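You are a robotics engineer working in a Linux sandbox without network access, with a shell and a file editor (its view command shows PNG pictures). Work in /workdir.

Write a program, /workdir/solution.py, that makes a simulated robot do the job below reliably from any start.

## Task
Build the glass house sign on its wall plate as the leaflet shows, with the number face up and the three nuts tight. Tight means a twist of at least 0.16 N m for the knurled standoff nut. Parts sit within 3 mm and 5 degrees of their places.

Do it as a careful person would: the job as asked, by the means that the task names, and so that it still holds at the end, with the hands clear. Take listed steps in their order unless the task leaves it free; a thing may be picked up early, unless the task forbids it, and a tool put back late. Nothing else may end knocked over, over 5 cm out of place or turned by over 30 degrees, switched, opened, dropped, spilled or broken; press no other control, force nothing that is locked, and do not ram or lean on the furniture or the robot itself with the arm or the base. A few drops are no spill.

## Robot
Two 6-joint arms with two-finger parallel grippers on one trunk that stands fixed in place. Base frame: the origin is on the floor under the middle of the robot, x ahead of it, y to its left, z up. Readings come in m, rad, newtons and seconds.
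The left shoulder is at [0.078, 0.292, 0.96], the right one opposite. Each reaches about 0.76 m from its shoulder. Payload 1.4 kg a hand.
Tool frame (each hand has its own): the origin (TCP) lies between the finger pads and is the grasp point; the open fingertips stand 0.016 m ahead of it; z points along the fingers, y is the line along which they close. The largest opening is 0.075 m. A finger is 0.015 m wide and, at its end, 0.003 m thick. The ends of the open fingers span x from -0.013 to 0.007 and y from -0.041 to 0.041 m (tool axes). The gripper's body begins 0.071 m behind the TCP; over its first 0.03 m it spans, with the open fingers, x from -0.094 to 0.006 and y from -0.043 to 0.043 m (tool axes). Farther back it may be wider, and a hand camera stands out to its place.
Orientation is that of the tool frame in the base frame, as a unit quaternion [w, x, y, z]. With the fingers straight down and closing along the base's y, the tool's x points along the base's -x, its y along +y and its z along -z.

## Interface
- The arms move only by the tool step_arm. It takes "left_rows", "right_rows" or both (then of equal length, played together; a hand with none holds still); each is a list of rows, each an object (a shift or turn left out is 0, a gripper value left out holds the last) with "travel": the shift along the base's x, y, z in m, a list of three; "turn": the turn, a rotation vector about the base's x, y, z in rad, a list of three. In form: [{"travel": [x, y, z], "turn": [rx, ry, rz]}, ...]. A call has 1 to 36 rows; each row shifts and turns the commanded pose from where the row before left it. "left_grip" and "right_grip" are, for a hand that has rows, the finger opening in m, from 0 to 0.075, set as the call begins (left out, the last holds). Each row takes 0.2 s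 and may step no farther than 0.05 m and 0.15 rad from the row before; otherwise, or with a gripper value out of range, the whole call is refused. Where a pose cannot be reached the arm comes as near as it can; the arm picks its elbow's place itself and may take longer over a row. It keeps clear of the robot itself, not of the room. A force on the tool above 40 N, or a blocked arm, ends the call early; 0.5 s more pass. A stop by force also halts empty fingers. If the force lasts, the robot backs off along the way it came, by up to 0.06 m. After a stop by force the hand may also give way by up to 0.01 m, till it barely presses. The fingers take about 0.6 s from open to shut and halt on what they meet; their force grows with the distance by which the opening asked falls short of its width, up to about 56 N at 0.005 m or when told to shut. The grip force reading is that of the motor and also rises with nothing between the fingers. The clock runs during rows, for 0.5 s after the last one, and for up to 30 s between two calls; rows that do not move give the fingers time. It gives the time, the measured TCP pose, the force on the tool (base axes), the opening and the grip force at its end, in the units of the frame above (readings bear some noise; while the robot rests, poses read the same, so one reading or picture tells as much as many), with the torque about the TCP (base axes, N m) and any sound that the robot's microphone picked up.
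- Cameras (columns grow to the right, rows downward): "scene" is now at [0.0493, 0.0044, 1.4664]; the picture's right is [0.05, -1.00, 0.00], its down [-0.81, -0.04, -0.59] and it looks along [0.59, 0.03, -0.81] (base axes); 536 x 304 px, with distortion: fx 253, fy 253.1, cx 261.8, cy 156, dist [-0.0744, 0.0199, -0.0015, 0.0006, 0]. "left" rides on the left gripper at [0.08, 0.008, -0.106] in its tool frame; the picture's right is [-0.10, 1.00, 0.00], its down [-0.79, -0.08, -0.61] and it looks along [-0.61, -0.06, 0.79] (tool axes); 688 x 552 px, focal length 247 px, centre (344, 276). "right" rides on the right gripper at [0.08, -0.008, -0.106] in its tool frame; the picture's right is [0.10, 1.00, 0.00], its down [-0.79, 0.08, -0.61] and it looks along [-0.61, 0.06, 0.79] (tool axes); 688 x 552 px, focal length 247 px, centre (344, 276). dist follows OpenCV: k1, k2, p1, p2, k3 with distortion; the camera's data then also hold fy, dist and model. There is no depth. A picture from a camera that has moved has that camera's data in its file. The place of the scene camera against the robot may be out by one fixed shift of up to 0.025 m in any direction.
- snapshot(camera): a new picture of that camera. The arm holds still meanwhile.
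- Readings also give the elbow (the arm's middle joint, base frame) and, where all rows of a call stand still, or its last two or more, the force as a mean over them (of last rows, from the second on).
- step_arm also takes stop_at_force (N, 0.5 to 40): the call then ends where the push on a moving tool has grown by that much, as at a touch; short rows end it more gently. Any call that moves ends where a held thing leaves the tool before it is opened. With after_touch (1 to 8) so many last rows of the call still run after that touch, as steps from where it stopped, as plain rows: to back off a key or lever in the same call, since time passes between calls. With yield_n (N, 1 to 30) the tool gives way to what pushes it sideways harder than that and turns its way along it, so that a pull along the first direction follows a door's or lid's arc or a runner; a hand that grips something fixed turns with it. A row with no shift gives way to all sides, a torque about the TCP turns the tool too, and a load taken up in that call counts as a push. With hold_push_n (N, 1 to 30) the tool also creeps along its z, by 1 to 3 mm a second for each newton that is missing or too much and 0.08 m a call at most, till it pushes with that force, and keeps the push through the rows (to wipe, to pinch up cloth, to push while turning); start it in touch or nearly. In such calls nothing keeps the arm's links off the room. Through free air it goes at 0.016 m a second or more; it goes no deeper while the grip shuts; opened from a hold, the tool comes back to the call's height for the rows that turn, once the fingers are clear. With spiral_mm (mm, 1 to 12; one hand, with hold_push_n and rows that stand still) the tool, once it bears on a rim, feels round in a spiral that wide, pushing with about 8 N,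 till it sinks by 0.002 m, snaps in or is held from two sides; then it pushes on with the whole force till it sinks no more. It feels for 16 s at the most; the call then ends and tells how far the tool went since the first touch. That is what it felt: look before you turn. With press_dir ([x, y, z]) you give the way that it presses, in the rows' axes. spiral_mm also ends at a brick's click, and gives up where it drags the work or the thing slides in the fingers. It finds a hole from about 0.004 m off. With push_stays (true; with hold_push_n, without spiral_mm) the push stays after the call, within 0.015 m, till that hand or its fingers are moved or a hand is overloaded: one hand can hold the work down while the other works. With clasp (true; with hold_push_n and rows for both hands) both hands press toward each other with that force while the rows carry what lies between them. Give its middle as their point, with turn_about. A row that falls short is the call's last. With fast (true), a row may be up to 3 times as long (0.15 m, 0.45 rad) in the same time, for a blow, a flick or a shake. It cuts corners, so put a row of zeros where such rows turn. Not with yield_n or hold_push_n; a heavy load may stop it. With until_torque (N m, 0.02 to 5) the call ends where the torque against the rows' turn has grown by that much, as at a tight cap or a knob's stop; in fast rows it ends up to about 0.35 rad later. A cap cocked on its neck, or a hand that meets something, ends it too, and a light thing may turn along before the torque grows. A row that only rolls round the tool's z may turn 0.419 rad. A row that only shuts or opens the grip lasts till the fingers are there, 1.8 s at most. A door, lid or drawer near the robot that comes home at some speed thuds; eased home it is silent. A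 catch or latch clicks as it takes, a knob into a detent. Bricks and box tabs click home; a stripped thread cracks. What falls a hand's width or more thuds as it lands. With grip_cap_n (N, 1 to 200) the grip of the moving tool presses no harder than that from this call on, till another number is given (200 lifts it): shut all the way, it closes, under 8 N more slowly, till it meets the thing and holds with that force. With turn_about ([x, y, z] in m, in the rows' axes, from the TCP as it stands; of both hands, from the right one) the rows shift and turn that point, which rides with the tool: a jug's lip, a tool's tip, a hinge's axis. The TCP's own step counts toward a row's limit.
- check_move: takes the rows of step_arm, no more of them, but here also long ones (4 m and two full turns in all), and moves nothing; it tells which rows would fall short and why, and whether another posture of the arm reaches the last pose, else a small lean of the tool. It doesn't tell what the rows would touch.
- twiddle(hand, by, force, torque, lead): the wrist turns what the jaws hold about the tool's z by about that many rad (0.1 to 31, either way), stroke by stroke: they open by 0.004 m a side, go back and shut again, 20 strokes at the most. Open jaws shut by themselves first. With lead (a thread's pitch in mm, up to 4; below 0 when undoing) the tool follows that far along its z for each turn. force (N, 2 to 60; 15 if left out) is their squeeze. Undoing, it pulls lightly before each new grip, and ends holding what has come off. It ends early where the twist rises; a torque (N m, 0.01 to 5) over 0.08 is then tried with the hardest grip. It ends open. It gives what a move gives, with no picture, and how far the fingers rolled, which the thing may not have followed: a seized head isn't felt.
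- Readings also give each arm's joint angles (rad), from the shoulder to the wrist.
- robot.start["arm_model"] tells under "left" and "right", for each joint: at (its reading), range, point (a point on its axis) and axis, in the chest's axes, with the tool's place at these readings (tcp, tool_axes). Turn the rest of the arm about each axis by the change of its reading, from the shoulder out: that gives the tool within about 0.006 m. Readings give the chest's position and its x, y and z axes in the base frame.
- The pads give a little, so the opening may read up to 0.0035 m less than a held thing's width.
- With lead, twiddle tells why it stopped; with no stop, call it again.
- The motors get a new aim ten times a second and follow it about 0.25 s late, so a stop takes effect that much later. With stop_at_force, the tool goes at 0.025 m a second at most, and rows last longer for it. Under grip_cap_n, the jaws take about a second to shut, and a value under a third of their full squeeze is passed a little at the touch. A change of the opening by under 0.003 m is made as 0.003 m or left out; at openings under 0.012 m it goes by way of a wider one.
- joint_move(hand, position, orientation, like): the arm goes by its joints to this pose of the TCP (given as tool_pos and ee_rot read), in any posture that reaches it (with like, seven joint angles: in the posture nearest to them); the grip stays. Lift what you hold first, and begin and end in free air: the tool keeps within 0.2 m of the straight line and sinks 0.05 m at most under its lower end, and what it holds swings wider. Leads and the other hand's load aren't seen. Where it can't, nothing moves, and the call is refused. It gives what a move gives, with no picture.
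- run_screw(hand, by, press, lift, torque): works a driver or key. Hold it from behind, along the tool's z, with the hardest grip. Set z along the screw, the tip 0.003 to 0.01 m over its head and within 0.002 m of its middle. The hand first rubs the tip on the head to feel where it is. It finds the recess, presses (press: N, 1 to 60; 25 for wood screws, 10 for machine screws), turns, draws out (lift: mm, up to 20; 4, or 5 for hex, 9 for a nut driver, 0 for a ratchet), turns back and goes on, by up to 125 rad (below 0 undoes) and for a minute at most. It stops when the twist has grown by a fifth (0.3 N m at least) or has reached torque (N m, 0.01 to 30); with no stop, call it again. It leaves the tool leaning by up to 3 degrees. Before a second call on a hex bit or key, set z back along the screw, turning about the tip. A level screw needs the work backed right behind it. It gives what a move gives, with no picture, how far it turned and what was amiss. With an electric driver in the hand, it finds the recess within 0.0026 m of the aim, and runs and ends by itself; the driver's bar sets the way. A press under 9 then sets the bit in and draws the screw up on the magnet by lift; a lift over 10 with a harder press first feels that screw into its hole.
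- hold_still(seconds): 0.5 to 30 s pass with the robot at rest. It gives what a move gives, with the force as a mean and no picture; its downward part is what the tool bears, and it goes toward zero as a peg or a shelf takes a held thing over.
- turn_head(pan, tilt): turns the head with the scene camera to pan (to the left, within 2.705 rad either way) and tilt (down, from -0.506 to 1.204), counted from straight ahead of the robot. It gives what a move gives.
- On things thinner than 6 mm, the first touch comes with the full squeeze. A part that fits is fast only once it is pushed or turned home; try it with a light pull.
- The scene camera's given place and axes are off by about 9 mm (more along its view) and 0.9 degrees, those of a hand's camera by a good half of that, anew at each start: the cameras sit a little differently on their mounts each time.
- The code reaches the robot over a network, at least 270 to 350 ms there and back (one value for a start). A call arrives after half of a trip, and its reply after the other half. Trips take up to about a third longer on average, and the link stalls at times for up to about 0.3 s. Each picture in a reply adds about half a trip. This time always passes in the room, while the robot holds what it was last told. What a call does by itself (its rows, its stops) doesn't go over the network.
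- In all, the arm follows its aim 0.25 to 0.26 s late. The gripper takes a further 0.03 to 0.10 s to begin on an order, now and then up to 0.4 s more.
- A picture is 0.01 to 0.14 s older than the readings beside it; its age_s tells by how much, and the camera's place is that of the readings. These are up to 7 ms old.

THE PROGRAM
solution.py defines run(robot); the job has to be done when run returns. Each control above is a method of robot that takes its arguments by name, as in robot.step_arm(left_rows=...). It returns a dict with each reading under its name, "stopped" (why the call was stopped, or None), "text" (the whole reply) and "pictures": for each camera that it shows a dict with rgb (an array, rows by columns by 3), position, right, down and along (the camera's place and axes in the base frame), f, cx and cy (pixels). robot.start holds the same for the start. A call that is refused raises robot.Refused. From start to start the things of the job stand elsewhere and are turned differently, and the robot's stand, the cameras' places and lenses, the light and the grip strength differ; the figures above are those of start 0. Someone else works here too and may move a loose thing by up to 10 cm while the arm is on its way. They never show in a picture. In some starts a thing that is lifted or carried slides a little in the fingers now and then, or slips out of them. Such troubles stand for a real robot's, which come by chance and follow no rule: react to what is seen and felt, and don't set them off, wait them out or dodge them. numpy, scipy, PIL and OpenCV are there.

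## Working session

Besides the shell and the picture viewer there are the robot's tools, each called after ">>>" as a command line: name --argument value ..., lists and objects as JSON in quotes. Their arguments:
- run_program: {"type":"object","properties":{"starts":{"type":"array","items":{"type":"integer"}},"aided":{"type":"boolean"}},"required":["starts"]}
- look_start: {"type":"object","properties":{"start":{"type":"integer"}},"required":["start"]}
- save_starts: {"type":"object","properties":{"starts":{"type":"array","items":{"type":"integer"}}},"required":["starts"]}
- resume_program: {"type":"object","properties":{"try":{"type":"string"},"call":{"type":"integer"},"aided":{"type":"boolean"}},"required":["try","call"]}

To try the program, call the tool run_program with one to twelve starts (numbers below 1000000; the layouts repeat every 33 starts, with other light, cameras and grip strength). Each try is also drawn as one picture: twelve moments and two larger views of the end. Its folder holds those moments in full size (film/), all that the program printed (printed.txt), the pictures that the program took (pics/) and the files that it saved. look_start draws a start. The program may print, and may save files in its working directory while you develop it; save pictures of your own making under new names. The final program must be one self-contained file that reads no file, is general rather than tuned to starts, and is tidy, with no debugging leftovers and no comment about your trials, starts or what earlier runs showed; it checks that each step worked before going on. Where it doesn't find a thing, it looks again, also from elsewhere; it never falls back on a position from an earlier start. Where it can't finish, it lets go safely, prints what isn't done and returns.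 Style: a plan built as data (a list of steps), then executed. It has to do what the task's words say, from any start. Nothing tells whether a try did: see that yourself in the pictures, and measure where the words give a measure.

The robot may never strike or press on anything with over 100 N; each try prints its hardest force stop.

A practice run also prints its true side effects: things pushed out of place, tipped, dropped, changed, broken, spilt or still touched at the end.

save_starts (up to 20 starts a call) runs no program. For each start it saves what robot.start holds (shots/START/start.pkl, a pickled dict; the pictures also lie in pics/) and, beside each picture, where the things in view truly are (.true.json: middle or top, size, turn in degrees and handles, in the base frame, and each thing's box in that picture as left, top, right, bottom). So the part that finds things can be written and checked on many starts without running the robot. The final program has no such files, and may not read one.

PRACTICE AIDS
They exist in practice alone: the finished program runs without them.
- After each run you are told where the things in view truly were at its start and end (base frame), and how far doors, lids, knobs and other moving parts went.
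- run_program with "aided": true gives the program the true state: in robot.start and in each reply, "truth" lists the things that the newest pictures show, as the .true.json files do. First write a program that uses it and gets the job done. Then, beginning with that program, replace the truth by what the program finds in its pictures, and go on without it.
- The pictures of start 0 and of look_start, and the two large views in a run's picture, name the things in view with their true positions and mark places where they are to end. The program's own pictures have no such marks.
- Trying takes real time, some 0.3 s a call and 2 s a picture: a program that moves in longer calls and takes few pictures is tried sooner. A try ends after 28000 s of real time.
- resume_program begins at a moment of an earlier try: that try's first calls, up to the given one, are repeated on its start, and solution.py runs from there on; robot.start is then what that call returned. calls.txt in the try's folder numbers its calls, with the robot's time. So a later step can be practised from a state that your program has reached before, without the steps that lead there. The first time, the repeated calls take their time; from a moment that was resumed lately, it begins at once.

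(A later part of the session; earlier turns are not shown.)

```bash
cd /workdir && cat find.py cell.py devlog.py
```

```text
from arm import *


def supports(things):
    """Points on the table and on the tops of the things, with room above them for a small part."""
    board = things[0].pose
    grid = board(list(product(np.arange(-0.33, 0.2, 0.004), np.arange(-0.52, 0.52, 0.004), [0]))) * [1, 1, 0]
    solids = [(body.world(), shape) for body in things if body.name not in SMALL for shape in body.solids()]
    points = []
    for place, shape in solids:
        top = place(shape.cloud)[:, 2].max()
        if top < board.p[2] + STUD_TOP - 0.005:
            points.append(grid[outside(shape, place.inv()(grid + (top - 0.002) * Z)) < 0] + top * Z)
    points = np.concatenate(points)
    for place, shape in solids:
        points = points[outside(shape, place.inv()(points + 0.008 * Z)) > 0.004]
    return points


def paleness(view, points):
    """How much paler the picture is at these points than a part's width from them; nan where they are not in view."""
    pc = view.camera.world().inv()(points)
    uv, size = view.picture.project(pc), 0.012 * view.picture.f[0] / np.maximum(pc[:, 2], 0.02)
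    seen = (pc[:, 2] > 0.05) & view.picture.inside(uv, 10)
    seen[seen] = view.clear(points[seen])
    for body in view.bodies:
        if body.name in SMALL:
            seen &= np.linalg.norm(uv - view.pixels(body.middle()), axis=1) > size
    right = unit(np.cross(pc, Y))
    around = np.stack([np.cos(a) * right + np.sin(a) * np.cross(unit(pc), right) for a in np.arange(12) * np.pi / 6], 1)
    blue = cv2.GaussianBlur(view.picture.img[..., 2], (0, 0), 1.5)
    inner, outer = (np.concatenate([view.picture.sample(some, blue) for some in np.array_split(view.picture.project(pc[:, None] + r * around), 4)])
                    for r in (0.0055, 0.02))
    inner, outer = inner.mean(1), np.sort(outer, 1)[:, 7]
    return np.where(seen, (inner - outer) / (0.1 + inner + outer), np.nan)


def blobs(views, points, near, count):
    """The points at which the pictures agree best on a pale thing that the model lacks, with a leaning to near ones."""
    pale = np.array([paleness(view, points + 0.008 * Z) for view in views])
    score = np.nansum(np.tanh(4 * pale), 0) / (np.isfinite(pale).sum(0) + 1) - np.linalg.norm((points - near)[:, :2], axis=1)
    found = []
    for _ in range(count):
        found.append(points[score.argmax()])
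        score[np.linalg.norm(points - found[-1], axis=1) < 0.014] = -np.inf
    return found


def rest_poses(kind, point, turns):
    """The ways in which a small part may rest on a point."""
    h, two_ended = HEIGHT[kind], kind in TWO_ENDED
    poses = [Pose(point + FOOT[kind] * Z)] + [Pose(point + h * Z, rot(np.pi * X))] * two_ended
    for angle in np.arange(0, np.pi * (1 + two_ended), np.pi / turns):
        R = rot(angle * Z) @ rot(np.pi / 2 * Y)
        poses.append(Pose(point + RADIUS[kind] * Z - h / 2 * R[:, 2], R))
    return poses


Match = namedtuple("Match", "evidence score pose")


def match(views, kind, poses, moves):
    """The best fit of a small part to the pictures, from any of these poses by any of these moves."""
    body = Part(kind, None, None)
    body.shapes = part_shapes(kind, PALE) + bore_marks(kind)
    views = [View(view.picture, view.camera, view.bodies + [body]) for view in views]
    matches = []
    for body.pose in poses:
        score = scan(views, body, moves, spacing=1)
        matches.append(Match((score - 0.3) * sum(len(view.uv) for view in views), score, body.pose))
    return max(matches, key=lambda m: m.evidence)
from find import *
from devlog import *  # DEV

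TRAVEL_HEIGHT = 0.147


class Trouble(Exception):
    """A step has not worked."""


def apex_at(point, R):
    """The tool pose that has the fingertips' lowest corner at a point."""
    return Pose(point - R @ [np.clip(-0.001 - 0.028 * R[2, 0], -0.008, 0.006), 0, 0.016], R)


def shifted(pose, by):
    return Pose(pose.p + by, pose.R)


def straight(a, b, step=0.012):
    """Poses on the straight way from a to b."""
    d = b.minus(a)
    n = int(max(np.linalg.norm(d[:3]) / step, np.linalg.norm(d[3:]) / 0.2)) + 1
    return [a.moved(d * (i + 1) / n) for i in range(n)]


def swing(pose, axis, angle):
    """Poses on the way round an upright axis, by so many degrees."""
    n = int(abs(angle) / 7.5) + 1
    return [Pose(axis, rot(np.radians(angle) * (i + 1) / n * Z)) @ Pose(-axis) @ pose for i in range(n)]


def gap(solids, points):
    """How far the points keep from the convex solids."""
    return min(outside(solid, points).min() for solid in solids)


class Cell:
    """The robot, its model of the work place, and the means to move and to look."""

    def __init__(self, robot):
        self.robot = robot
        self.arms = [Arm(robot.start, side) for side in ("left", "right")]
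        self.board = Body("board", Pose(MAT_TOP * Z), None, board_shapes())
        self.plate = Body("plate", Pose(PLATE_PLACE), self.board, plate_shapes(), resting(1, 0.7))
        self.parts = [Part(kind, Pose(rest_place(kind, i)), self.board) for kind in RADIUS for i in range(1 if kind in POSTS else 3)]
        self.lost = []

    def things(self):
        return [self.board, self.plate] + self.parts

    def bodies(self):
        return self.things() + [arm.tool for arm in self.arms]

    def other(self, arm):
        return self.arms[arm is self.arms[0]]

    def held(self, arm):
        return [part for part in self.parts if part.parent is arm.tool]

    def lose(self, part):
        """Takes a part out of the model till it is found again."""
        part.hand_over(self.board, part.doubt)
        self.parts.remove(part)
        self.lost.append(part)

    def hand(self, arm, opening):
        return gripper_shapes(round(opening, 3)) + arm.fittings

    def cloud(self, arm):
        """Points on the hand and on what it holds, in the tool's frame."""
        return np.concatenate([s.cloud for s in self.hand(arm, 0.05)] + [part.pose(part.cloud()) for part in self.held(arm)])

    def clearance(self, arm, pose, opening, skip=()):
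        """How far the hand at this pose keeps from the things on the table."""
        solids = self.hand(arm, opening)
        corners, least, cloud = pose(np.concatenate([s.cloud for s in solids])), 1.0, []
        for body in self.things():
            if body not in skip and body.parent not in [a.tool for a in self.arms]:
                place = body.world()
                least = min(least, gap(body.solids(), place.inv()(corners)))
                cloud.append(place(body.cloud()))
        return min(least, gap(solids, pose.inv()(np.concatenate(cloud))))

    def apart(self, poses):
        """How far the two hands at these poses keep from each other, with what they hold."""
        return min(gap(self.hand(arm, 0.05), (poses[arm].inv() @ poses[self.other(arm)])(self.cloud(self.other(arm)))) for arm in poses)

    def play(self, aims, grips=None, gain=0.0, wait=0, **options):
        """Sends joint aims to the arms. Tells whether they were played to their end."""
        rows = {arm: arm.rows(a) for arm, a in aims.items()}
        count = max(len(r) for r in rows.values()) + wait
        ways = {arm: a[-1] - ([arm.aim] + a)[-2] for arm, a in aims.items()}
        for first in range(0, count, 36):
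            call = dict(options)
            for arm in aims:
                call[arm.side + "_rows"] = (rows[arm] + [{}] * (count - len(rows[arm])))[first:first + 36]
                if grips and arm in grips:
                    call[arm.side + "_grip"] = grips[arm]
            reply = self.robot.step_arm(**call)
            for arm in self.arms:
                arm.read(reply)
            if reply["stopped"] or "out of reach" in reply["text"]:
                for arm in aims:
                    arm.aim = arm.q.copy()
                    if self.held(arm) and "left the tool" in reply["text"]:
                        raise Trouble(f"the {self.held(arm)[0].name} has slipped out of the fingers")
                return False
        for arm in aims:
            arm.aim = aims[arm][-1]
            arm.learn(ways[arm], gain)
        return True

    def route(self, arm, poses, q):
        path = []
        for pose in poses:
            q, room = arm.solve(pose, q)
            if room < -0.1:
                note("unreachable", pose.p, q)  # DEV
                raise Trouble(f"the {arm.side} hand can't reach {np.round(pose.p, 2)}")
            path.append(q)
        return path

    def move(self, arm, poses, grip=None, pause=0, pace=0.02, **options):
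        """Takes an arm through these tool poses, after a pause of so many rows in which the fingers may work."""
        aims = [arm.aim] * pause + arm.aims(self.route(arm, poses, arm.now()), pace)
        return self.play({arm: aims}, None if grip is None else {arm: grip}, **options)

    def nudge(self, arm, move, gain=0.4):
        """Makes a small move of the tool from where it stands."""
        aim = arm.nudged(move)
        rows = int(np.linalg.norm(move[:3]) / 0.0035) + 1
        return self.play({arm: list(np.linspace(arm.aim, aim, rows + 1)[1:])}, gain=gain)

    def settle(self, arm, pose, within, tries=6):
        """Nudges the tool to within so many m of a pose (along x, y and z), as far as the readings tell."""
        misses = []  # DEV
        for _ in range(tries):
            miss = pose.minus(arm.tool.pose)
            misses.append(fmt(miss[:3]))  # DEV
            if (np.abs(miss[:3]) < within).all() or not self.nudge(arm, miss * np.repeat([0.85, 0.4], 3)):
                break
        note("  settle", arm.side, *misses)  # DEV

    def rise(self, arm, height, **options):
        """Takes a hand straight up."""
        self.move(arm, straight(arm.tool.pose, arm.eased(shifted(arm.tool.pose, height * Z), arm.tool.pose.p)), **options)

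    def grip(self, arm, opening, wait=2, **options):
        return self.play({arm: [arm.aim]}, {arm: opening}, wait=wait, **options)

    def raised(self, arm, q):
        """Joint angles near q at which the hand and its load pass over everything on the board."""
        pose = arm.chain(q)[0]
        short = self.board.pose.p[2] + TRAVEL_HEIGHT + 0.004 * arm.load[0] - pose(self.cloud(arm))[:, 2].min()
        home = unit((arm.pivots[0] - pose.p) * [1, 1, 0])
        for back in np.arange(0, 0.1, 0.01) if short > 0 else ():
            higher, room = arm.solve(shifted(pose, short * Z + back * home), q)
            if room > 0.01:
                return higher
        return q

    def overhead(self, arm, goal):
        """Joint angles that lead straight up, across and straight down to a tool pose."""
        first, last = arm.now(), self.route(arm, [goal], NEUTRAL)[0]
        if np.abs(last - first).max() < 0.02:
            return [last]
        path = []
        for q in (first, last):
            low, high = arm.chain(q)[0], arm.chain(self.raised(arm, q))[0]
            path.append([q] + [arm.solve(pose, q)[0] for pose in straight(low, high, 0.04)])
        across = np.linspace(path[0][-1], path[1][-1], int(np.abs(path[0][-1] - path[1][-1]).max() / 0.35) + 2)[1:-1]
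        path = path[0] + [self.raised(arm, q) for q in across] + path[1][::-1]
        return [q for q, before in zip(path[1:], path) if np.abs(q - before).max() > 1e-3]

    def travel(self, goals, grips=None, pace=0.042):
        """Takes the hands over the work to these poses."""
        aims = {arm: arm.aims(self.overhead(arm, goal), pace) for arm, goal in goals.items()}
        if not self.play(aims, grips, gain=0.8, wait=1):
            raise Trouble("a hand was stopped on its way")

    def park(self, arm):
        return Pose([0.33, 0.37 * arm.sign, self.board.pose.p[2] + 0.24], facing(0, 35))

    def visit(self, arm, pose, grip=None):
        """Takes one hand to a pose, and the other out of its way."""
        self.travel({arm: pose, self.other(arm): self.park(self.other(arm))}, None if grip is None else {arm: grip})

    def picture(self, camera):
        return Picture(self.robot.snapshot(camera=camera)["pictures"][camera])

    def locate(self, view, tool):
        """Fits a hand's pose to its picture, searching the wider the less is known of it."""
        pose, doubt = tool.pose, tool.doubt
        reach = min(36, 3000 * np.sqrt(np.diag(doubt)[:3].max()))
        trials = [(reach, 0 * X)] + [(max(reach, 24), reach / 1800 * way) for way in (0 * X, X, -X, Y, -Y, Z, -Z)]
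        results = []
        for reach, shift in trials:
            tool.pose = shifted(pose, shift)
            if reach > 6:
                aim_camera(view, tool, reach)
            fit([view], {tool: (pose, doubt * (4 if results else 1))}, (9, 6, 4, 3) if reach > 12 else (5, 3))
            results.append((agreement([view]) or 0, tool.pose))
            if results[-1][0] > 0.5:
                break
        if len(results) > 1: note("  trials", *["%.2f" % r[0] for r in results])  # DEV
        tool.pose = max(results[::-1], key=lambda result: result[0])[1]
        if len(results) > 1:
            tool.doubt = 4 * doubt

    def look(self, arms, seek=None, tag=""):
        """Takes pictures with these hands and fits their poses and those of the things in view.

        seek gives, for some bodies, the moves by which they may have left the model's place."""
        views = [View(self.picture(arm.side), arm.camera, self.bodies()) for arm in arms]
        record(self, "state", tag, len(arms))  # DEV
        expected = {arm.tool: arm.tool.pose for arm in arms}
        for arm, view in zip(arms, views):
            self.locate(view, arm.tool)
        for body, moves in (seek or {}).items():
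            before = body.pose
            for some in moves:
                scan(views, body, some, toll=0.1)
            if np.abs(body.pose.minus(before)).max() > 1e-6:
                note("  moved", body.name, fmt(body.pose.minus(before)))  # DEV
                body.doubt = 25 * body.doubt
        in_view = {view.bodies[i] for view in views for i in view.owner} | {self.plate}
        priors = {tool: (pose, tool.doubt) for tool, pose in expected.items()}
        priors.update({body: (body.pose, body.doubt) for body in self.things()[1:] if body in in_view or body in (seek or ())})
        cov = fit(views, priors, (4, 3, 2, 2), swell=0.5)
        record(self, "fitted", tag, len(arms), views, priors, seek)  # DEV
        for body in priors:
            floor = spread(0.05, 0.01) if body in expected else spread(0.25, 0.25)
            body.doubt = cov[body] + np.minimum(floor, np.diag(np.maximum(np.diag(body.doubt - cov[body]), 0)))
        for arm, view in zip(arms, views):
            if (agreement([view]) or 0) < 0.25:
                arm.tool.pose = expected[arm.tool]
                raise Trouble(f"the {arm.side} camera doesn't make out the board")
            arm.sighted()
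        return views

    def kept(self, views):
        """These views with the hands fixed where they now are, for use after they have moved on."""
        hands = [Body(arm.side, arm.tool.pose, None, arm.tool.shapes) for arm in self.arms]
        return [View(view.picture, Body("camera", view.camera.world()), self.things() + hands) for view in views]

    def look_out(self, x, y, z, yaw, pitch):
        """Looks with both hands, the left from this place over the board and the right from its mirror image."""
        self.travel({arm: apex_at(self.board.pose([x, y * arm.sign, z]), facing(yaw * arm.sign, pitch)) for arm in self.arms},
                    {arm: OPEN for arm in self.arms})
        return self.kept(self.look(self.arms, tag="out"))

    def peer(self, point):
        """Looks down on a point from close by, with each hand that gets there."""
        views = []
        for arm in sorted(self.arms, key=lambda a: np.linalg.norm(a.tool.pose.p - point)):
            for (back, up, pitch), aside in product(((0, 0.05, 28), (0.02, 0.06, 38), (0.05, 0.09, 42), (0.09, 0.14, 45)), (0, 25, -25)):
                R = facing(arm.bearing(point) - arm.sign * aside, pitch)
                pose = apex_at(point + up * Z - back * unit(R[:, 2] * [1, 1, 0]), R)
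                sight = View(None, Body("camera", pose @ arm.camera.pose), [self.board])
                if arm.room([pose], 0.05) > 0.05 and self.clearance(arm, pose, OPEN) > 0.02 and sight.clear(point[None])[0]:
                    self.visit(arm, pose, OPEN)
                    views += self.kept(self.look([arm], tag="peer"))
                    break
        return views
import pickle, time, builtins, os
import numpy as np
np.set_printoptions(linewidth=200, suppress=True, precision=4, legacy="1.25")
T0 = time.time()
os.getcwd() == "/workdir" or os.makedirs("log", exist_ok=True)
STATE = dict(calls=0, move=0.0, pic=0.0, pics=0, n=0, recent=[], reply={}, truth=None)


def note(*a):
    with open("dev.txt", "a") as f:
        builtins.print(*a, file=f)


def fmt(d):
    d = np.asarray(d)
    return "[" + " ".join("%.1f" % v for v in d[:3] * 1e3) + (" ; " + " ".join("%.1f" % v for v in np.degrees(d[3:])) if len(d) > 3 else "") + "]"


class Spy:
    def __init__(self, robot):
        self.robot, self.start, self.Refused = robot, robot.start, robot.Refused
        for t in robot.start.get("truth") or []:
            if "board" in t["name"]:
                STATE["C"] = np.array([t["centre"][0] + 0.02, t["centre"][1], 0.76])

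    def __getattr__(self, name):
        def call(**k):
            t = time.time()
            STATE["calls"] += 1
            r = getattr(self.robot, name)(**k)
            if r.get("truth"):
                STATE["truth"] = r["truth"]
                for x in r["truth"]:
                    if "board" in x["name"] and "C" not in STATE:
                        STATE["C"] = np.array([x["centre"][0] + 0.02, x["centre"][1], 0.76])
            if name == "snapshot":
                STATE["pic"] += time.time() - t
                STATE["pics"] += 1
                STATE["recent"] = STATE["recent"][-3:] + [(k["camera"], r["pictures"][k["camera"]])]
            else:
                STATE["move"] += time.time() - t
                STATE["reply"] = {a: b for a, b in r.items() if a not in ("pictures", "truth")}
                odd = [l for l in r["text"].split("\n") if ("reach" in l or "sound" in l or "stop" in l or "heard" in l or "left the" in l) and "so far" not in l]
                if odd:
                    note("   !!", r["time"], odd)
            return r
        return call


def state(c):
    B = c.bodies() + [a.camera for a in c.arms]
    return [(b.name, b.pose.p, b.pose.R, B.index(b.parent) if b.parent else None) for b in B], [a.opening for a in c.arms]


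def record(c, kind, tag, n, views=None, priors=None, seek=None):
    if kind == "state":
        STATE["before"] = state(c)
        return
    STATE["n"] += 1
    B = c.bodies()
    pickle.dump(dict(tag=tag, before=STATE["before"], state=state(c), pics=STATE["recent"][-n:], truth=STATE["truth"], reply=STATE["reply"],
                     priors={B.index(b): (p.p, p.R, cov) for b, (p, cov) in priors.items() if b in B}), open("log/%03d.pkl" % STATE["n"], "wb"))
    from vis import agreement, Pose
    out = []
    for k, b in enumerate(B):
        if b in priors and (b.name in ("left", "right") or b in (seek or ())):
            was = Pose(*STATE["before"][0][k][1:3])
            tool = b.name in ("left", "right")
            out.append(f"| {b.name} {fmt(b.pose.minus(was))} " + "/".join("%.2f" % (agreement([v], None if tool else [b]) or -1) for v in views if not tool or v.camera.parent is b))
    note("look#%d" % STATE["n"], tag, *out)


NAMES = {"long": "long", "short": "short", "bush": "bush", "nut": "nut", "green": "green", "clear": "clear", "plate": "plate"}


def truth(c, body):
    """True place relative to the true board, mm."""
    if not STATE["truth"] or STATE.get("C") is None:
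        return ""
    p = c.board.pose.inv()(body.middle() if hasattr(body, "middle") else body.world().p)
    T = [t for t in STATE["truth"] if NAMES[body.name] in t["name"]]
    if not T:
        return ""
    t = min(T, key=lambda t: np.linalg.norm(t["centre"] - STATE["C"] - p))
    return f"true {np.round((t['centre'] - STATE['C']) * 1e3).astype(int)} y{t['yaw']:.0f} t{t['tilt']}"


def checkpoint(c, name):
    robot, c.robot = c.robot, None
    pickle.dump((c, {k: STATE[k] for k in ("calls", "n", "C") if k in STATE}), open(f"ck_{name}.pkl", "wb"))
    c.robot = robot
    note(f"=== {name}: calls {STATE['calls']} sim {STATE['reply'].get('time')} real {time.time() - T0:.0f} cpu {time.process_time():.0f} move {STATE['move']:.0f} pic {STATE['pic']:.0f}/{STATE['pics']}")


def nut_yaw(c, nut):
    T = [t for t in STATE["truth"] or [] if "nut" in t["name"]]
    if not T or "C" not in STATE:
        return 0
    p = c.board.pose.inv()(nut.middle())
    return min(T, key=lambda t: np.linalg.norm(t["centre"] - STATE["C"] - p))["yaw"]


def dump(c):
    STATE["troubles"] = STATE.get("troubles", 0) + 1
    for part in c.lost + [p for a in c.arms for p in c.held(a)]:
        for t in STATE["truth"] or []:
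            if NAMES[part.name] in t["name"] and "C" in STATE:
                note("    is", part.name, np.round((t["centre"] - STATE["C"]) * 1e3).astype(int), "y", t["yaw"], "t", t["tilt"])
    checkpoint(c, "t%d" % STATE["troubles"])
```

```bash
cd /workdir && sed -n 1,360p job.py
```

```text
from cell import *

# How high over an upright part's origin the fingertips take it.
GRIP_HEIGHT = {"long": 0.013, "short": 0.006, "bush": -0.0005, "nut": 0.006}
# Heights at which a part may be let go on its stud, the best first.
RELEASE = {"long": (0.063, 0.073, 0.088), "short": (0.094, 0.104), "bush": (0.115,), "nut": (0.1205,)}
WIDE, AJAR, DISC_GAP = 0.04, 0.034, 0.02
ASIDE = np.array([0, 25, -25, 50, -50, 75, -75, 100, -100])
# The twist that a nut is given, with a margin over the 0.16 N m that count as tight.
TWIST = 0.25
# Places of the left hand (x, y, z over the board; yaw, pitch) for the first look, and for a search.
SURVEY = [(-0.2, 0.18, 0.19, -15, 35), (-0.06, 0.13, 0.19, -15, 55)]
OUTLOOKS = [(-0.17, 0.15, 0.17, 0, 15), (-0.04, 0.13, 0.17, -15, 30), (0, 0.3, 0.17, -55, 30), (-0.28, 0.3, 0.2, 15, 15)]
# A hand, its pose on a disc in the disc's frame, its ways off the rim before and after, and the angle of a turn on the spot.
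DiscPlan = namedtuple("DiscPlan", "arm hold way_in way_out turn")


def level(span, step):
    return lattice((slide(X), span, step), (slide(Y), span, step))


def grip_point(part):
    """Where the fingertips take a small part, the way it rests."""
    kind, up = part.name, part.axis()[2]
    if up > 0.7:
        return part.world().p + GRIP_HEIGHT[kind] * Z
    if up > -0.7:
        return part.middle() + (0.004 - RADIUS[kind]) * Z
    return part.middle() - HEIGHT[kind] / 6 * Z


class Handling(Cell):
    """Finding, taking and setting down the parts."""

    def stud(self, i, height):
        return self.plate.world()(STUDS[i] + height * Z)

    def mounted(self, kind, stud):
        return next((part for part in self.parts if part.name == kind and part.stud == stud), None)

    def mount(self, part, stud, height):
        """Notes that a small part is on a stud."""
        part.parent, part.pose, part.stud = self.plate, Pose(STUDS[stud] + height * Z), stud
        part.shapes, part.doubt = part_shapes(part.name, ANY), resting(0.5)

    def on_stud(self, views, kind, stud):
        """The best fit of a small part to the pictures, anywhere from its seat on a stud to 8 mm above."""
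        return match(views, kind, [Pose(self.stud(stud, SEAT[kind] + 0.0035))], lattice((slide(Z), 0.0045, 0.0005)))

    def search(self, part):
        """Finds a small part that has left its place, looking from more places till it turns up."""
        kind, views, tried = part.name, [], []
        if kind in POSTS:
            raise Trouble(f"the {kind} disc is not to be found")
        for outlook in OUTLOOKS:
            views += self.look_out(*outlook)
            guesses = [(self.on_stud(views, kind, stud), None, stud) for stud in range(3) if not self.mounted(kind, stud)]
            guesses += [(match(views, kind, rest_poses(kind, point, 4), level(0.008, 0.0016)), point[2], None)
                        for point in blobs(views, supports(self.things()), part.middle(), 8)]
            guesses.append((match(views, kind, [part.world()], level(0.002, 0.001)), part.world()(part.cloud())[:, 2].min(), None))
            for guess, floor, stud in sorted(guesses, key=lambda g: -g[0].evidence)[:3]:
                middle = guess.pose(HEIGHT[kind] / 2 * Z)
                note("  guess", fmt(self.board.pose.inv()(middle)), stud, "%.0f %.2f" % guess[:2], np.round(guess.pose.R[:, 2], 1))  # DEV
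                if guess.score > 0.45 and all(np.linalg.norm(middle - p) > 0.006 for p in tried):
                    tried.append(middle)
                    if self.confirm(part, views + self.peer(middle), np.r_[middle[:2], floor or 0], stud):
                        self.lost.remove(part)
                        self.parts.insert(0, part)
                        return
        raise Trouble(f"the {kind} is not to be found")

    def confirm(self, part, views, point, stud):
        """Tells whether the pictures show this part on a stud or resting on a point, and if so puts it there in the model."""
        kind = part.name
        if stud is not None:
            best = self.on_stud(views, kind, stud)
            note("  on stud", "%.0f %.2f" % best[:2], fmt(self.plate.world().inv()(best.pose.p)))  # DEV
            if best.score > 0.45:
                self.mount(part, stud, self.plate.world().inv()(best.pose.p)[2])
            return best.score > 0.45
        matches = {k: match(views, k, rest_poses(k, point, 12), level(0.005, 0.001)) for k in SMALL}
        best = matches[kind]
        note("  confirm", *["%s %.0f %.2f" % (k, *m[:2]) for k, m in matches.items()], fmt(self.board.pose.inv()(best.pose(HEIGHT[kind] / 2 * Z))), np.round(best.pose.R[:, 2], 2))  # DEV
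        if best.score < 0.5 or best.evidence < 0.8 * max(m.evidence for m in matches.values()):
            return False
        part.pose, part.stud = self.board.pose.inv() @ best.pose, None
        part.shapes, part.doubt = part_shapes(kind, PALE), resting(1.5, 5)
        note("  found", truth(self, part))  # DEV
        return True

    def pick(self, arm, part, R, opening=WIDE):
        """Takes a small part, with the tool's axes R."""
        kind = part.name
        self.visit(arm, apex_at(part.middle() + [-0.01, 0, 0.055], R), opening)
        self.expect(part, self.look([arm], {part: [level(0.012, 0.001)]}, tag="hover"), 0.4)
        self.move(arm, [apex_at(grip_point(part) + height * Z, R) for height in (0.035, 0.018, 0.006)], gain=0.7)
        self.expect(part, self.look([arm], {part: []}, tag="grasp"), 0.15)
        goal = apex_at(grip_point(part), R)
        self.settle(arm, goal, np.array([0.0015, 0.0015, 0.001 if kind == "bush" else 0.0017]))
        self.grip(arm, 0, wait=4, grip_cap_n=12)
        note("  grasp miss", fmt(arm.tool.pose.p - goal.p), truth(self, part), "opening", arm.opening, STATE["reply"][arm.side + "_gripper_force"])  # DEV
        if not -0.0036 < arm.opening - part.width(R) < 0.002:
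            self.lose(part)
            raise Trouble(f"the fingers have missed the {kind}")
        part.hand_over(arm.tool, spread([1, 0.3, 1], [0.4, 1.5, 0.4]))
        part.pose.p[1] = (FOOT[kind] - HEIGHT[kind]) / 2 * part.pose.R[1, 2]
        part.shapes = part_shapes(kind, ANY)

    def expect(self, part, views, share):
        """Gives a part up for lost unless this share of its outline is in the pictures."""
        if (agreement(views, [part]) or 0) < share:
            self.lose(part)
            raise Trouble(f"the {part.name} is not where it should be")

    def holds(self, part):
        """The ways to take a small part where it rests: a hand, its axes and its opening."""
        point, lying = grip_point(part), abs(part.axis()[2]) < 0.7
        for margin, pitch, arm in product((0.02, 0.009), (45, 50, 30, 15, 0, -15, -30, -38),
                                          sorted(self.arms, key=lambda a: np.linalg.norm(a.pivots[0] - point))):
            yaws = heading(part.axis()) + np.arange(0, 360, 90) if lying else arm.bearing(point) + ASIDE
            for yaw in yaws:
                poses = [apex_at(point + height * Z, facing(yaw, pitch)) for height in (0.06, 0.03, 0.003)]
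                opening = part.width(poses[0].R) + margin
                if arm.room(poses, 0.04) > 0.04 and all(self.clearance(arm, pose, opening, [part]) > 0.004 for pose in poses[::-1]):
                    yield arm, poses[0].R, opening
                    if not lying:
                        break

    def free_spot(self, arm, part, held, pitch, askew=180):
        """A tool pose at this pitch that sets a part, held thus in the tool's frame, on a free piece of the mat.

        A part that comes to lie on its side points its top at the arm's shoulder, to within askew degrees."""
        R = facing(0, pitch)
        foot, hand = ((points @ R[2]).min() for points in (held(part.cloud()), np.concatenate([s.cloud for s in self.hand(arm, WIDE)])))
        height = max(0.001 - foot, 0.0035 - hand)
        taken = np.concatenate([body.world()(body.cloud()) for body in self.things() if body is not part])
        taken = taken[taken[:, 2] > self.board.pose.p[2] + 0.005, :2]
        for y, x in product((0.1, 0.05, 0.15, 0, -0.1, 0.2, 0.25, 0.3), (-0.1, -0.125, -0.075, -0.15)) if height + foot < 0.009 else ():
            point = self.board.pose([x, y * arm.sign, 0])
            for aside in ASIDE if np.linalg.norm(taken - point[:2], axis=1).min() > 0.027 else ():
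                R = facing(arm.bearing(point) + aside, pitch)
                axis = R @ held.R[:, 2]
                toward = -unit(axis * [1, 1, 0]) @ rot(np.radians(arm.bearing(point)) * Z) @ X
                pose = Pose(point + height * Z - R @ held(HEIGHT[part.name] / 2 * Z) * [1, 1, 0], R)
                if ((abs(axis[2]) > 0.7 or (toward if part.name in TWO_ENDED else abs(toward)) >= np.cos(np.radians(askew)))
                        and arm.room([shifted(pose, 0.05 * Z), pose], 0.05) > 0.05
                        and all(self.clearance(arm, shifted(pose, up * Z), WIDE, [part]) > 0.007 for up in (0.004, 0.04))):
                    return pose
        return None

    def plan_shift(self, part):
        """Chooses how to take a part and set it down again: upright if that can be done, else nearer to it or handier."""
        choices = []
        for i, (arm, R, opening) in enumerate(self.holds(part)):
            held = apex_at(grip_point(part), R).inv() @ part.world()
            for pitch in range(-42, 53, 2):
                up = (facing(0, pitch) @ held.R)[2, 2]
                tilt = np.degrees(np.arccos(np.clip(up if part.name in TWO_ENDED else abs(up), -1, 1)))
                for aim, within, cost, askew in ((0, 21, 0, 180), (90, 8, 50, 35), (90, 8, 100, 100), (180, 3, 150, 180)):
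                    if abs(tilt - aim) < within:
                        choices.append((cost + abs(tilt - aim) + 0.5 * i + max(0, -pitch - 30), len(choices), arm, R, opening, held, pitch, askew))
        failed = set()
        for _, _, arm, R, opening, held, pitch, askew in sorted(choices):
            key = (arm, pitch, askew, *np.round(held.R[:, 2], 1))
            put = None if key in failed else self.free_spot(arm, part, held, pitch, askew)
            if put:
                note("plan shift", arm.side, "take", round(heading(np.cross(R[:, 1], Z))), round(np.degrees(np.arcsin(-R[2, 0]))), opening, "put", pitch, askew, fmt(self.board.pose.inv()(put.p)), np.round((put @ held).R[:, 2], 2))  # DEV
                return arm, R, opening, put
            failed.add(key)
        raise Trouble(f"no hand can take the {part.name} from where it is")

    def put_down(self, arm, part, pose):
        """Lets a small part go at a tool pose. How it has come to rest is for a search to show."""
        self.visit(arm, shifted(pose, 0.025 * Z))
        self.look([arm], tag="put")
        self.move(arm, straight(arm.tool.pose, shifted(pose, 0.005 * Z)), gain=0.7)
        self.settle(arm, pose, np.array([0.004, 0.004, 0.0013]))
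        self.lose(part)
        self.rise(arm, 0.03, grip=WIDE, pause=4)

    def take_rim(self, disc, plan, force):
        """Comes at a disc from the side and grips its rim."""
        arm, hold, clear = plan.arm, plan.hold, plan.hold @ Pose(plan.way_in)
        self.visit(arm, shifted(disc.world() @ clear, 0.04 * Z), DISC_GAP)
        self.expect(disc, self.look([arm], {disc: [level(0.012, 0.0015)]}, tag="disc hover"), 0.3)
        self.move(arm, straight(arm.tool.pose, disc.world() @ clear), gain=0.7)
        self.expect(disc, self.look([arm], {disc: []}, tag="disc near"), 0.2)
        self.settle(arm, disc.world() @ clear, 0.0025)
        arm.way_out = plan.way_in
        self.move(arm, straight(arm.tool.pose, disc.world() @ hold), gain=0.5)
        self.look([arm], tag="disc at")
        self.settle(arm, disc.world() @ hold, np.array([0.002, 0.002, 0.001]))
        self.grip(arm, 0, wait=4, grip_cap_n=force)
        disc.home = disc.pose
        note("  rim", truth(self, disc), "opening", arm.opening)  # DEV
        if not -0.0036 < arm.opening - HEIGHT[disc.name] < 0.002:
            raise Trouble(f"the fingers have missed the {disc.name} disc")

    def leave_rim(self, arm):
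        """Opens the fingers on a disc's rim and draws them off it sideways."""
        pose, away, arm.way_out = arm.tool.pose, arm.tool.pose.R @ arm.way_out * [1, 1, 0], None
        self.grip(arm, 0.017)
        self.settle(arm, pose, np.array([0.004, 0.004, 0.002]))
        self.move(arm, straight(arm.tool.pose, shifted(pose, away), 0.006), gain=0.5)

    def leave_disc(self, arm, disc, parent, height):
        """Leaves a held disc lying at a height on the board's post or on the plate's stack."""
        disc.hand_over(parent, resting(1, 1))
        disc.pose = Pose([*disc.pose.p[:2], height], rot(heading(disc.pose.R[:, 0]) * np.pi / 180 * Z))
        self.leave_rim(arm)

    def put_back(self, arm, part):
        """Sets a held part down out of the way: a disc on its post, a small part on the mat."""
        if part.name in POSTS:
            place = self.board.pose @ part.home
            self.visit(arm, arm.eased(shifted(place, 0.025 * Z) @ part.pose.inv(), place.p))
            self.look([arm], tag="back")
            self.move(arm, straight(arm.tool.pose, arm.eased(shifted(place, 0.003 * Z) @ part.pose.inv(), place.p)), gain=0.7)
            arm.load = (0.0, 0 * X)
            self.move(arm, [arm.eased(place @ part.pose.inv(), place.p)], pace=0.005)
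            self.leave_disc(arm, part, self.board, POST_TOP)
            return
        pitches = sorted(range(-42, 53, 2), key=lambda pitch: -(facing(0, pitch) @ part.pose.R)[2, 2])
        put = next(filter(None, (self.free_spot(arm, part, part.pose, pitch) for pitch in pitches)), None)
        if not put:
            raise Trouble(f"there is no place to put the {part.name}")
        self.put_down(arm, part, put)

    def free_hands(self):
        """Gets both hands empty and clear of the work after a step has gone wrong."""
        for arm in self.arms:
            for part in self.held(arm):
                self.play({arm: [arm.aim]}, wait=2)
                threaded = part.name in SMALL and any(np.linalg.norm(self.stud(i, STUD_TOP - 0.015) - part.world().p) < 0.0145
                                                      and np.linalg.norm((self.stud(i, 0) - part.world().p)[:2]) < 0.004 for i in range(3))
                if arm.opening > part.width(arm.tool.pose.R) / 4 and not threaded:
                    self.put_back(arm, part)
                else:
                    arm.load = (0.0, 0 * X)
                    self.lose(part)
            if arm.way_out is not None:
                self.leave_rim(arm)
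            elif arm.opening < AJAR - 0.003:
                self.grip(arm, AJAR, wait=3)


class Job(Handling):
    """The steps of the assembly. Each may be begun again after it has gone wrong."""

    def find_board(self):
        """Finds the board with the head camera."""
        self.travel({arm: self.park(arm) for arm in self.arms})
        for pan, tilt in ((0, 0.93), (0.2, 0.85), (-0.2, 0.85)):
            self.robot.turn_head(pan=pan, tilt=tilt)
            picture = self.picture("scene")
            view, found = View(picture, Body("head", picture.given), self.things()), []
            for x, y in product((0.45, 0.57, 0.69), (-0.12, 0, 0.12)):
                self.board.pose = Pose([x, y, MAT_TOP])
                scan([view], self.board, lattice((slide(X), 0.06, 0.006), (slide(Y), 0.06, 0.006), (slide(Z), 0.03, 0.015),
                                                 (turn(Z), 0.02, 0.02)), spacing=7)
                fit([view], {self.board: (self.board.pose, spread(15, 1.5))}, (4, 3, 2))
                found.append((agreement([view]) or 0, self.board.pose))
            share, pose = max(found, key=lambda item: item[0])
            self.board.pose = Pose([*pose.p[:2], MAT_TOP], rot(rotvec(pose.R) * Z))
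            note("board", pose.p, np.degrees(rotvec(pose.R)), sorted(round(f[0], 2) for f in found))  # DEV
            if share > 0.5:
                return
        raise Trouble("the board is not in sight")

    def calibrate(self):
        """Finds where each hand camera sits on its gripper, from the outline of the fingers against the wall."""
        self.travel({arm: Pose([0.48, 0.3 * arm.sign, 1.05], facing(0, 80)) for arm in self.arms}, {arm: OPEN for arm in self.arms})
        views = {arm: [] for arm in self.arms}
        for opening in (OPEN, 0.045, 0.018):
            if opening < OPEN:
                self.play({arm: [arm.aim] for arm in self.arms}, {arm: opening for arm in self.arms}, wait=2)
            for arm in self.arms:
                fingers = Body("fingers", Pose(), arm.tool, finger_marks(arm.opening))
                views[arm].append(View(self.picture(arm.side), arm.camera, [fingers]))
        for arm in self.arms:
            nominal = arm.camera.pose
            fit(views[arm], {arm.camera: (nominal, spread(4, 0.01))}, (16, 12, 8, 5, 4))
            fit(views[arm], {arm.camera: (nominal, spread(2, 0.2))}, (3, 2, 2, 1.5))
            note("mount", arm.side, fmt(arm.camera.pose.minus(nominal)), round(agreement(views[arm]), 2))  # DEV

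    def survey(self):
        """Looks over the board with both hands, which shows the arms' errors and where the parts are."""
        for outlook in SURVEY:
            self.look_out(*outlook)

    def watch_pose(self, worker, poses, target, height):
        """A pose from which the other hand's camera sees the target from the side while the worker is at these poses."""
        arm = self.other(worker)
        ahead = heading(target - (poses[0] @ worker.camera.pose).p)
        choices = [(abs(angle - 85) / 25 + (distance - 0.22) / 0.05 + abs(skew) / 25 + (pitch - 45) / 30, angle, distance, skew, pitch)
                   for angle in (115, 100, 85, 70, 55, 40) for distance in (0.22, 0.25, 0.29, 0.34)
                   for skew in (-15, 0, 15, 30) for pitch in (45, 55, 65)]
        for _, angle, distance, skew, pitch in sorted(choices):
            way = ahead - arm.sign * angle
            R = facing(way + arm.sign * skew, pitch)
            eye = target - distance * rot(np.radians(way) * Z) @ X + (height + 0.0015 * (45 - pitch) * (height < 0.08)) * Z
            pose = Pose(eye - R @ arm.camera.pose.p, R)
            sight = (pose @ arm.camera.pose).inv()(target)
            if (-0.75 < sight[1] / sight[2] < -0.1 and min(self.apart({arm: pose, worker: p}) for p in poses) > 0.03
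                    and arm.room([pose]) > 0.06 and self.clearance(arm, pose, OPEN) > 0.015):
                note("  watch", arm.side, angle, distance, skew, pitch)  # DEV
                return pose
        raise Trouble(f"the {arm.side} hand finds no place to watch from")

    def best_yaw(self, arm, points, pitch, opening, skip, spare):
        """The yaw nearest to the arm's own way at which the fingers get to all these points with room to spare."""
        for aside in (0, 10, -10, 20, -20, 30, -30, 45, -45):
            yaw = arm.bearing(points[0]) - arm.sign * aside
            poses = [apex_at(point, facing(yaw, pitch)) for point in points]
            if arm.room(poses, spare) > spare and all(self.clearance(arm, pose, opening, skip) > 0.004 for pose in poses[::-1]):
                return yaw
        return None

    def plan_grasp(self, part, stud):
        """Chooses the hand, its lean, its yaw at the part and at the stud, and the height at which it lets go."""
        kind, source = part.name, grip_point(part)
        choices = [(pitch + 100 * np.linalg.norm((source - arm.pivots[0])[:2]) + 1000 * release, arm.side, pitch, release)
                   for arm in self.arms for pitch in (45, 50, 54, 57, 60, 62) for release in RELEASE[kind]]
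        at_part = [source + height * Z for height in (0.05, 0.025, 0.001 * (kind == "bush"))]
        takes = {(arm, pitch): self.best_yaw(arm, at_part, pitch, WIDE, [part], 0.05)
                 for arm in self.arms for pitch in (45, 50, 54, 57, 60, 62)}
        for spare in (0.1, 0.07, 0.04, 0.02, -0.05):
            for _, side, pitch, release in sorted(choices):
                arm = self.arms[side == "right"]
                at_stud = [self.stud(stud, height + GRIP_HEIGHT[kind]) for height in (STUD_TOP + 0.02, release)]
                put = None if takes[arm, pitch] is None else self.best_yaw(arm, at_stud, pitch, AJAR, [part], spare)
                if put is not None:
                    return arm, pitch, takes[arm, pitch], put, release
        return None

    def watch(self, arm, part, tag=""):
        """Looks with both hands at a held part, which may have slid in the fingers."""
        if arm.opening < max(part.width(arm.tool.pose.R) - 0.0045, 0.001):
            raise Trouble(f"the {part.name} is not in the fingers")
        x, y, z = arm.tool.pose.R.T
        if part.name in POSTS:
            moves = [lattice((slide(x), 0.015, 0.0015), (slide(z), 0.015, 0.0015), (turn(x), 0.04, 0.02), (turn(z), 0.04, 0.02)),
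                     lattice((turn(y), 0.2, 0.01))]
            drift = spread([0.7, 0.2, 0.7], [0.4, 0.7, 0.4])
        else:
            moves = [lattice((slide(x), 0.008, 0.001), (slide(z), 0.008, 0.001), (turn(y), 0.28, 0.07))]
            drift = spread([0.25, 0.05, 0.25], [0.1, 1, 0.1])
        part.doubt = part.doubt + drift
        return self.look([arm, self.other(arm)], {part: moves}, tag=tag)

    def misses(self, part, holes):
        """How far a part's holes are beside their studs at the most, and their heights."""
        place = self.plate.world().inv() @ part.world()
        misses = np.array([place(point) - STUDS[stud] for point, stud in holes])
        return np.linalg.norm(misses[:, :2], axis=1).max(), misses[:, 2]

    def lower(self, arm, part, over, holes, height, enough):
        """Lowers a held part toward a height with a light touch, till it seems low enough.

        over gives the tool's pose for a height of the part; holes are pairs of a point on the part and its stud."""
```

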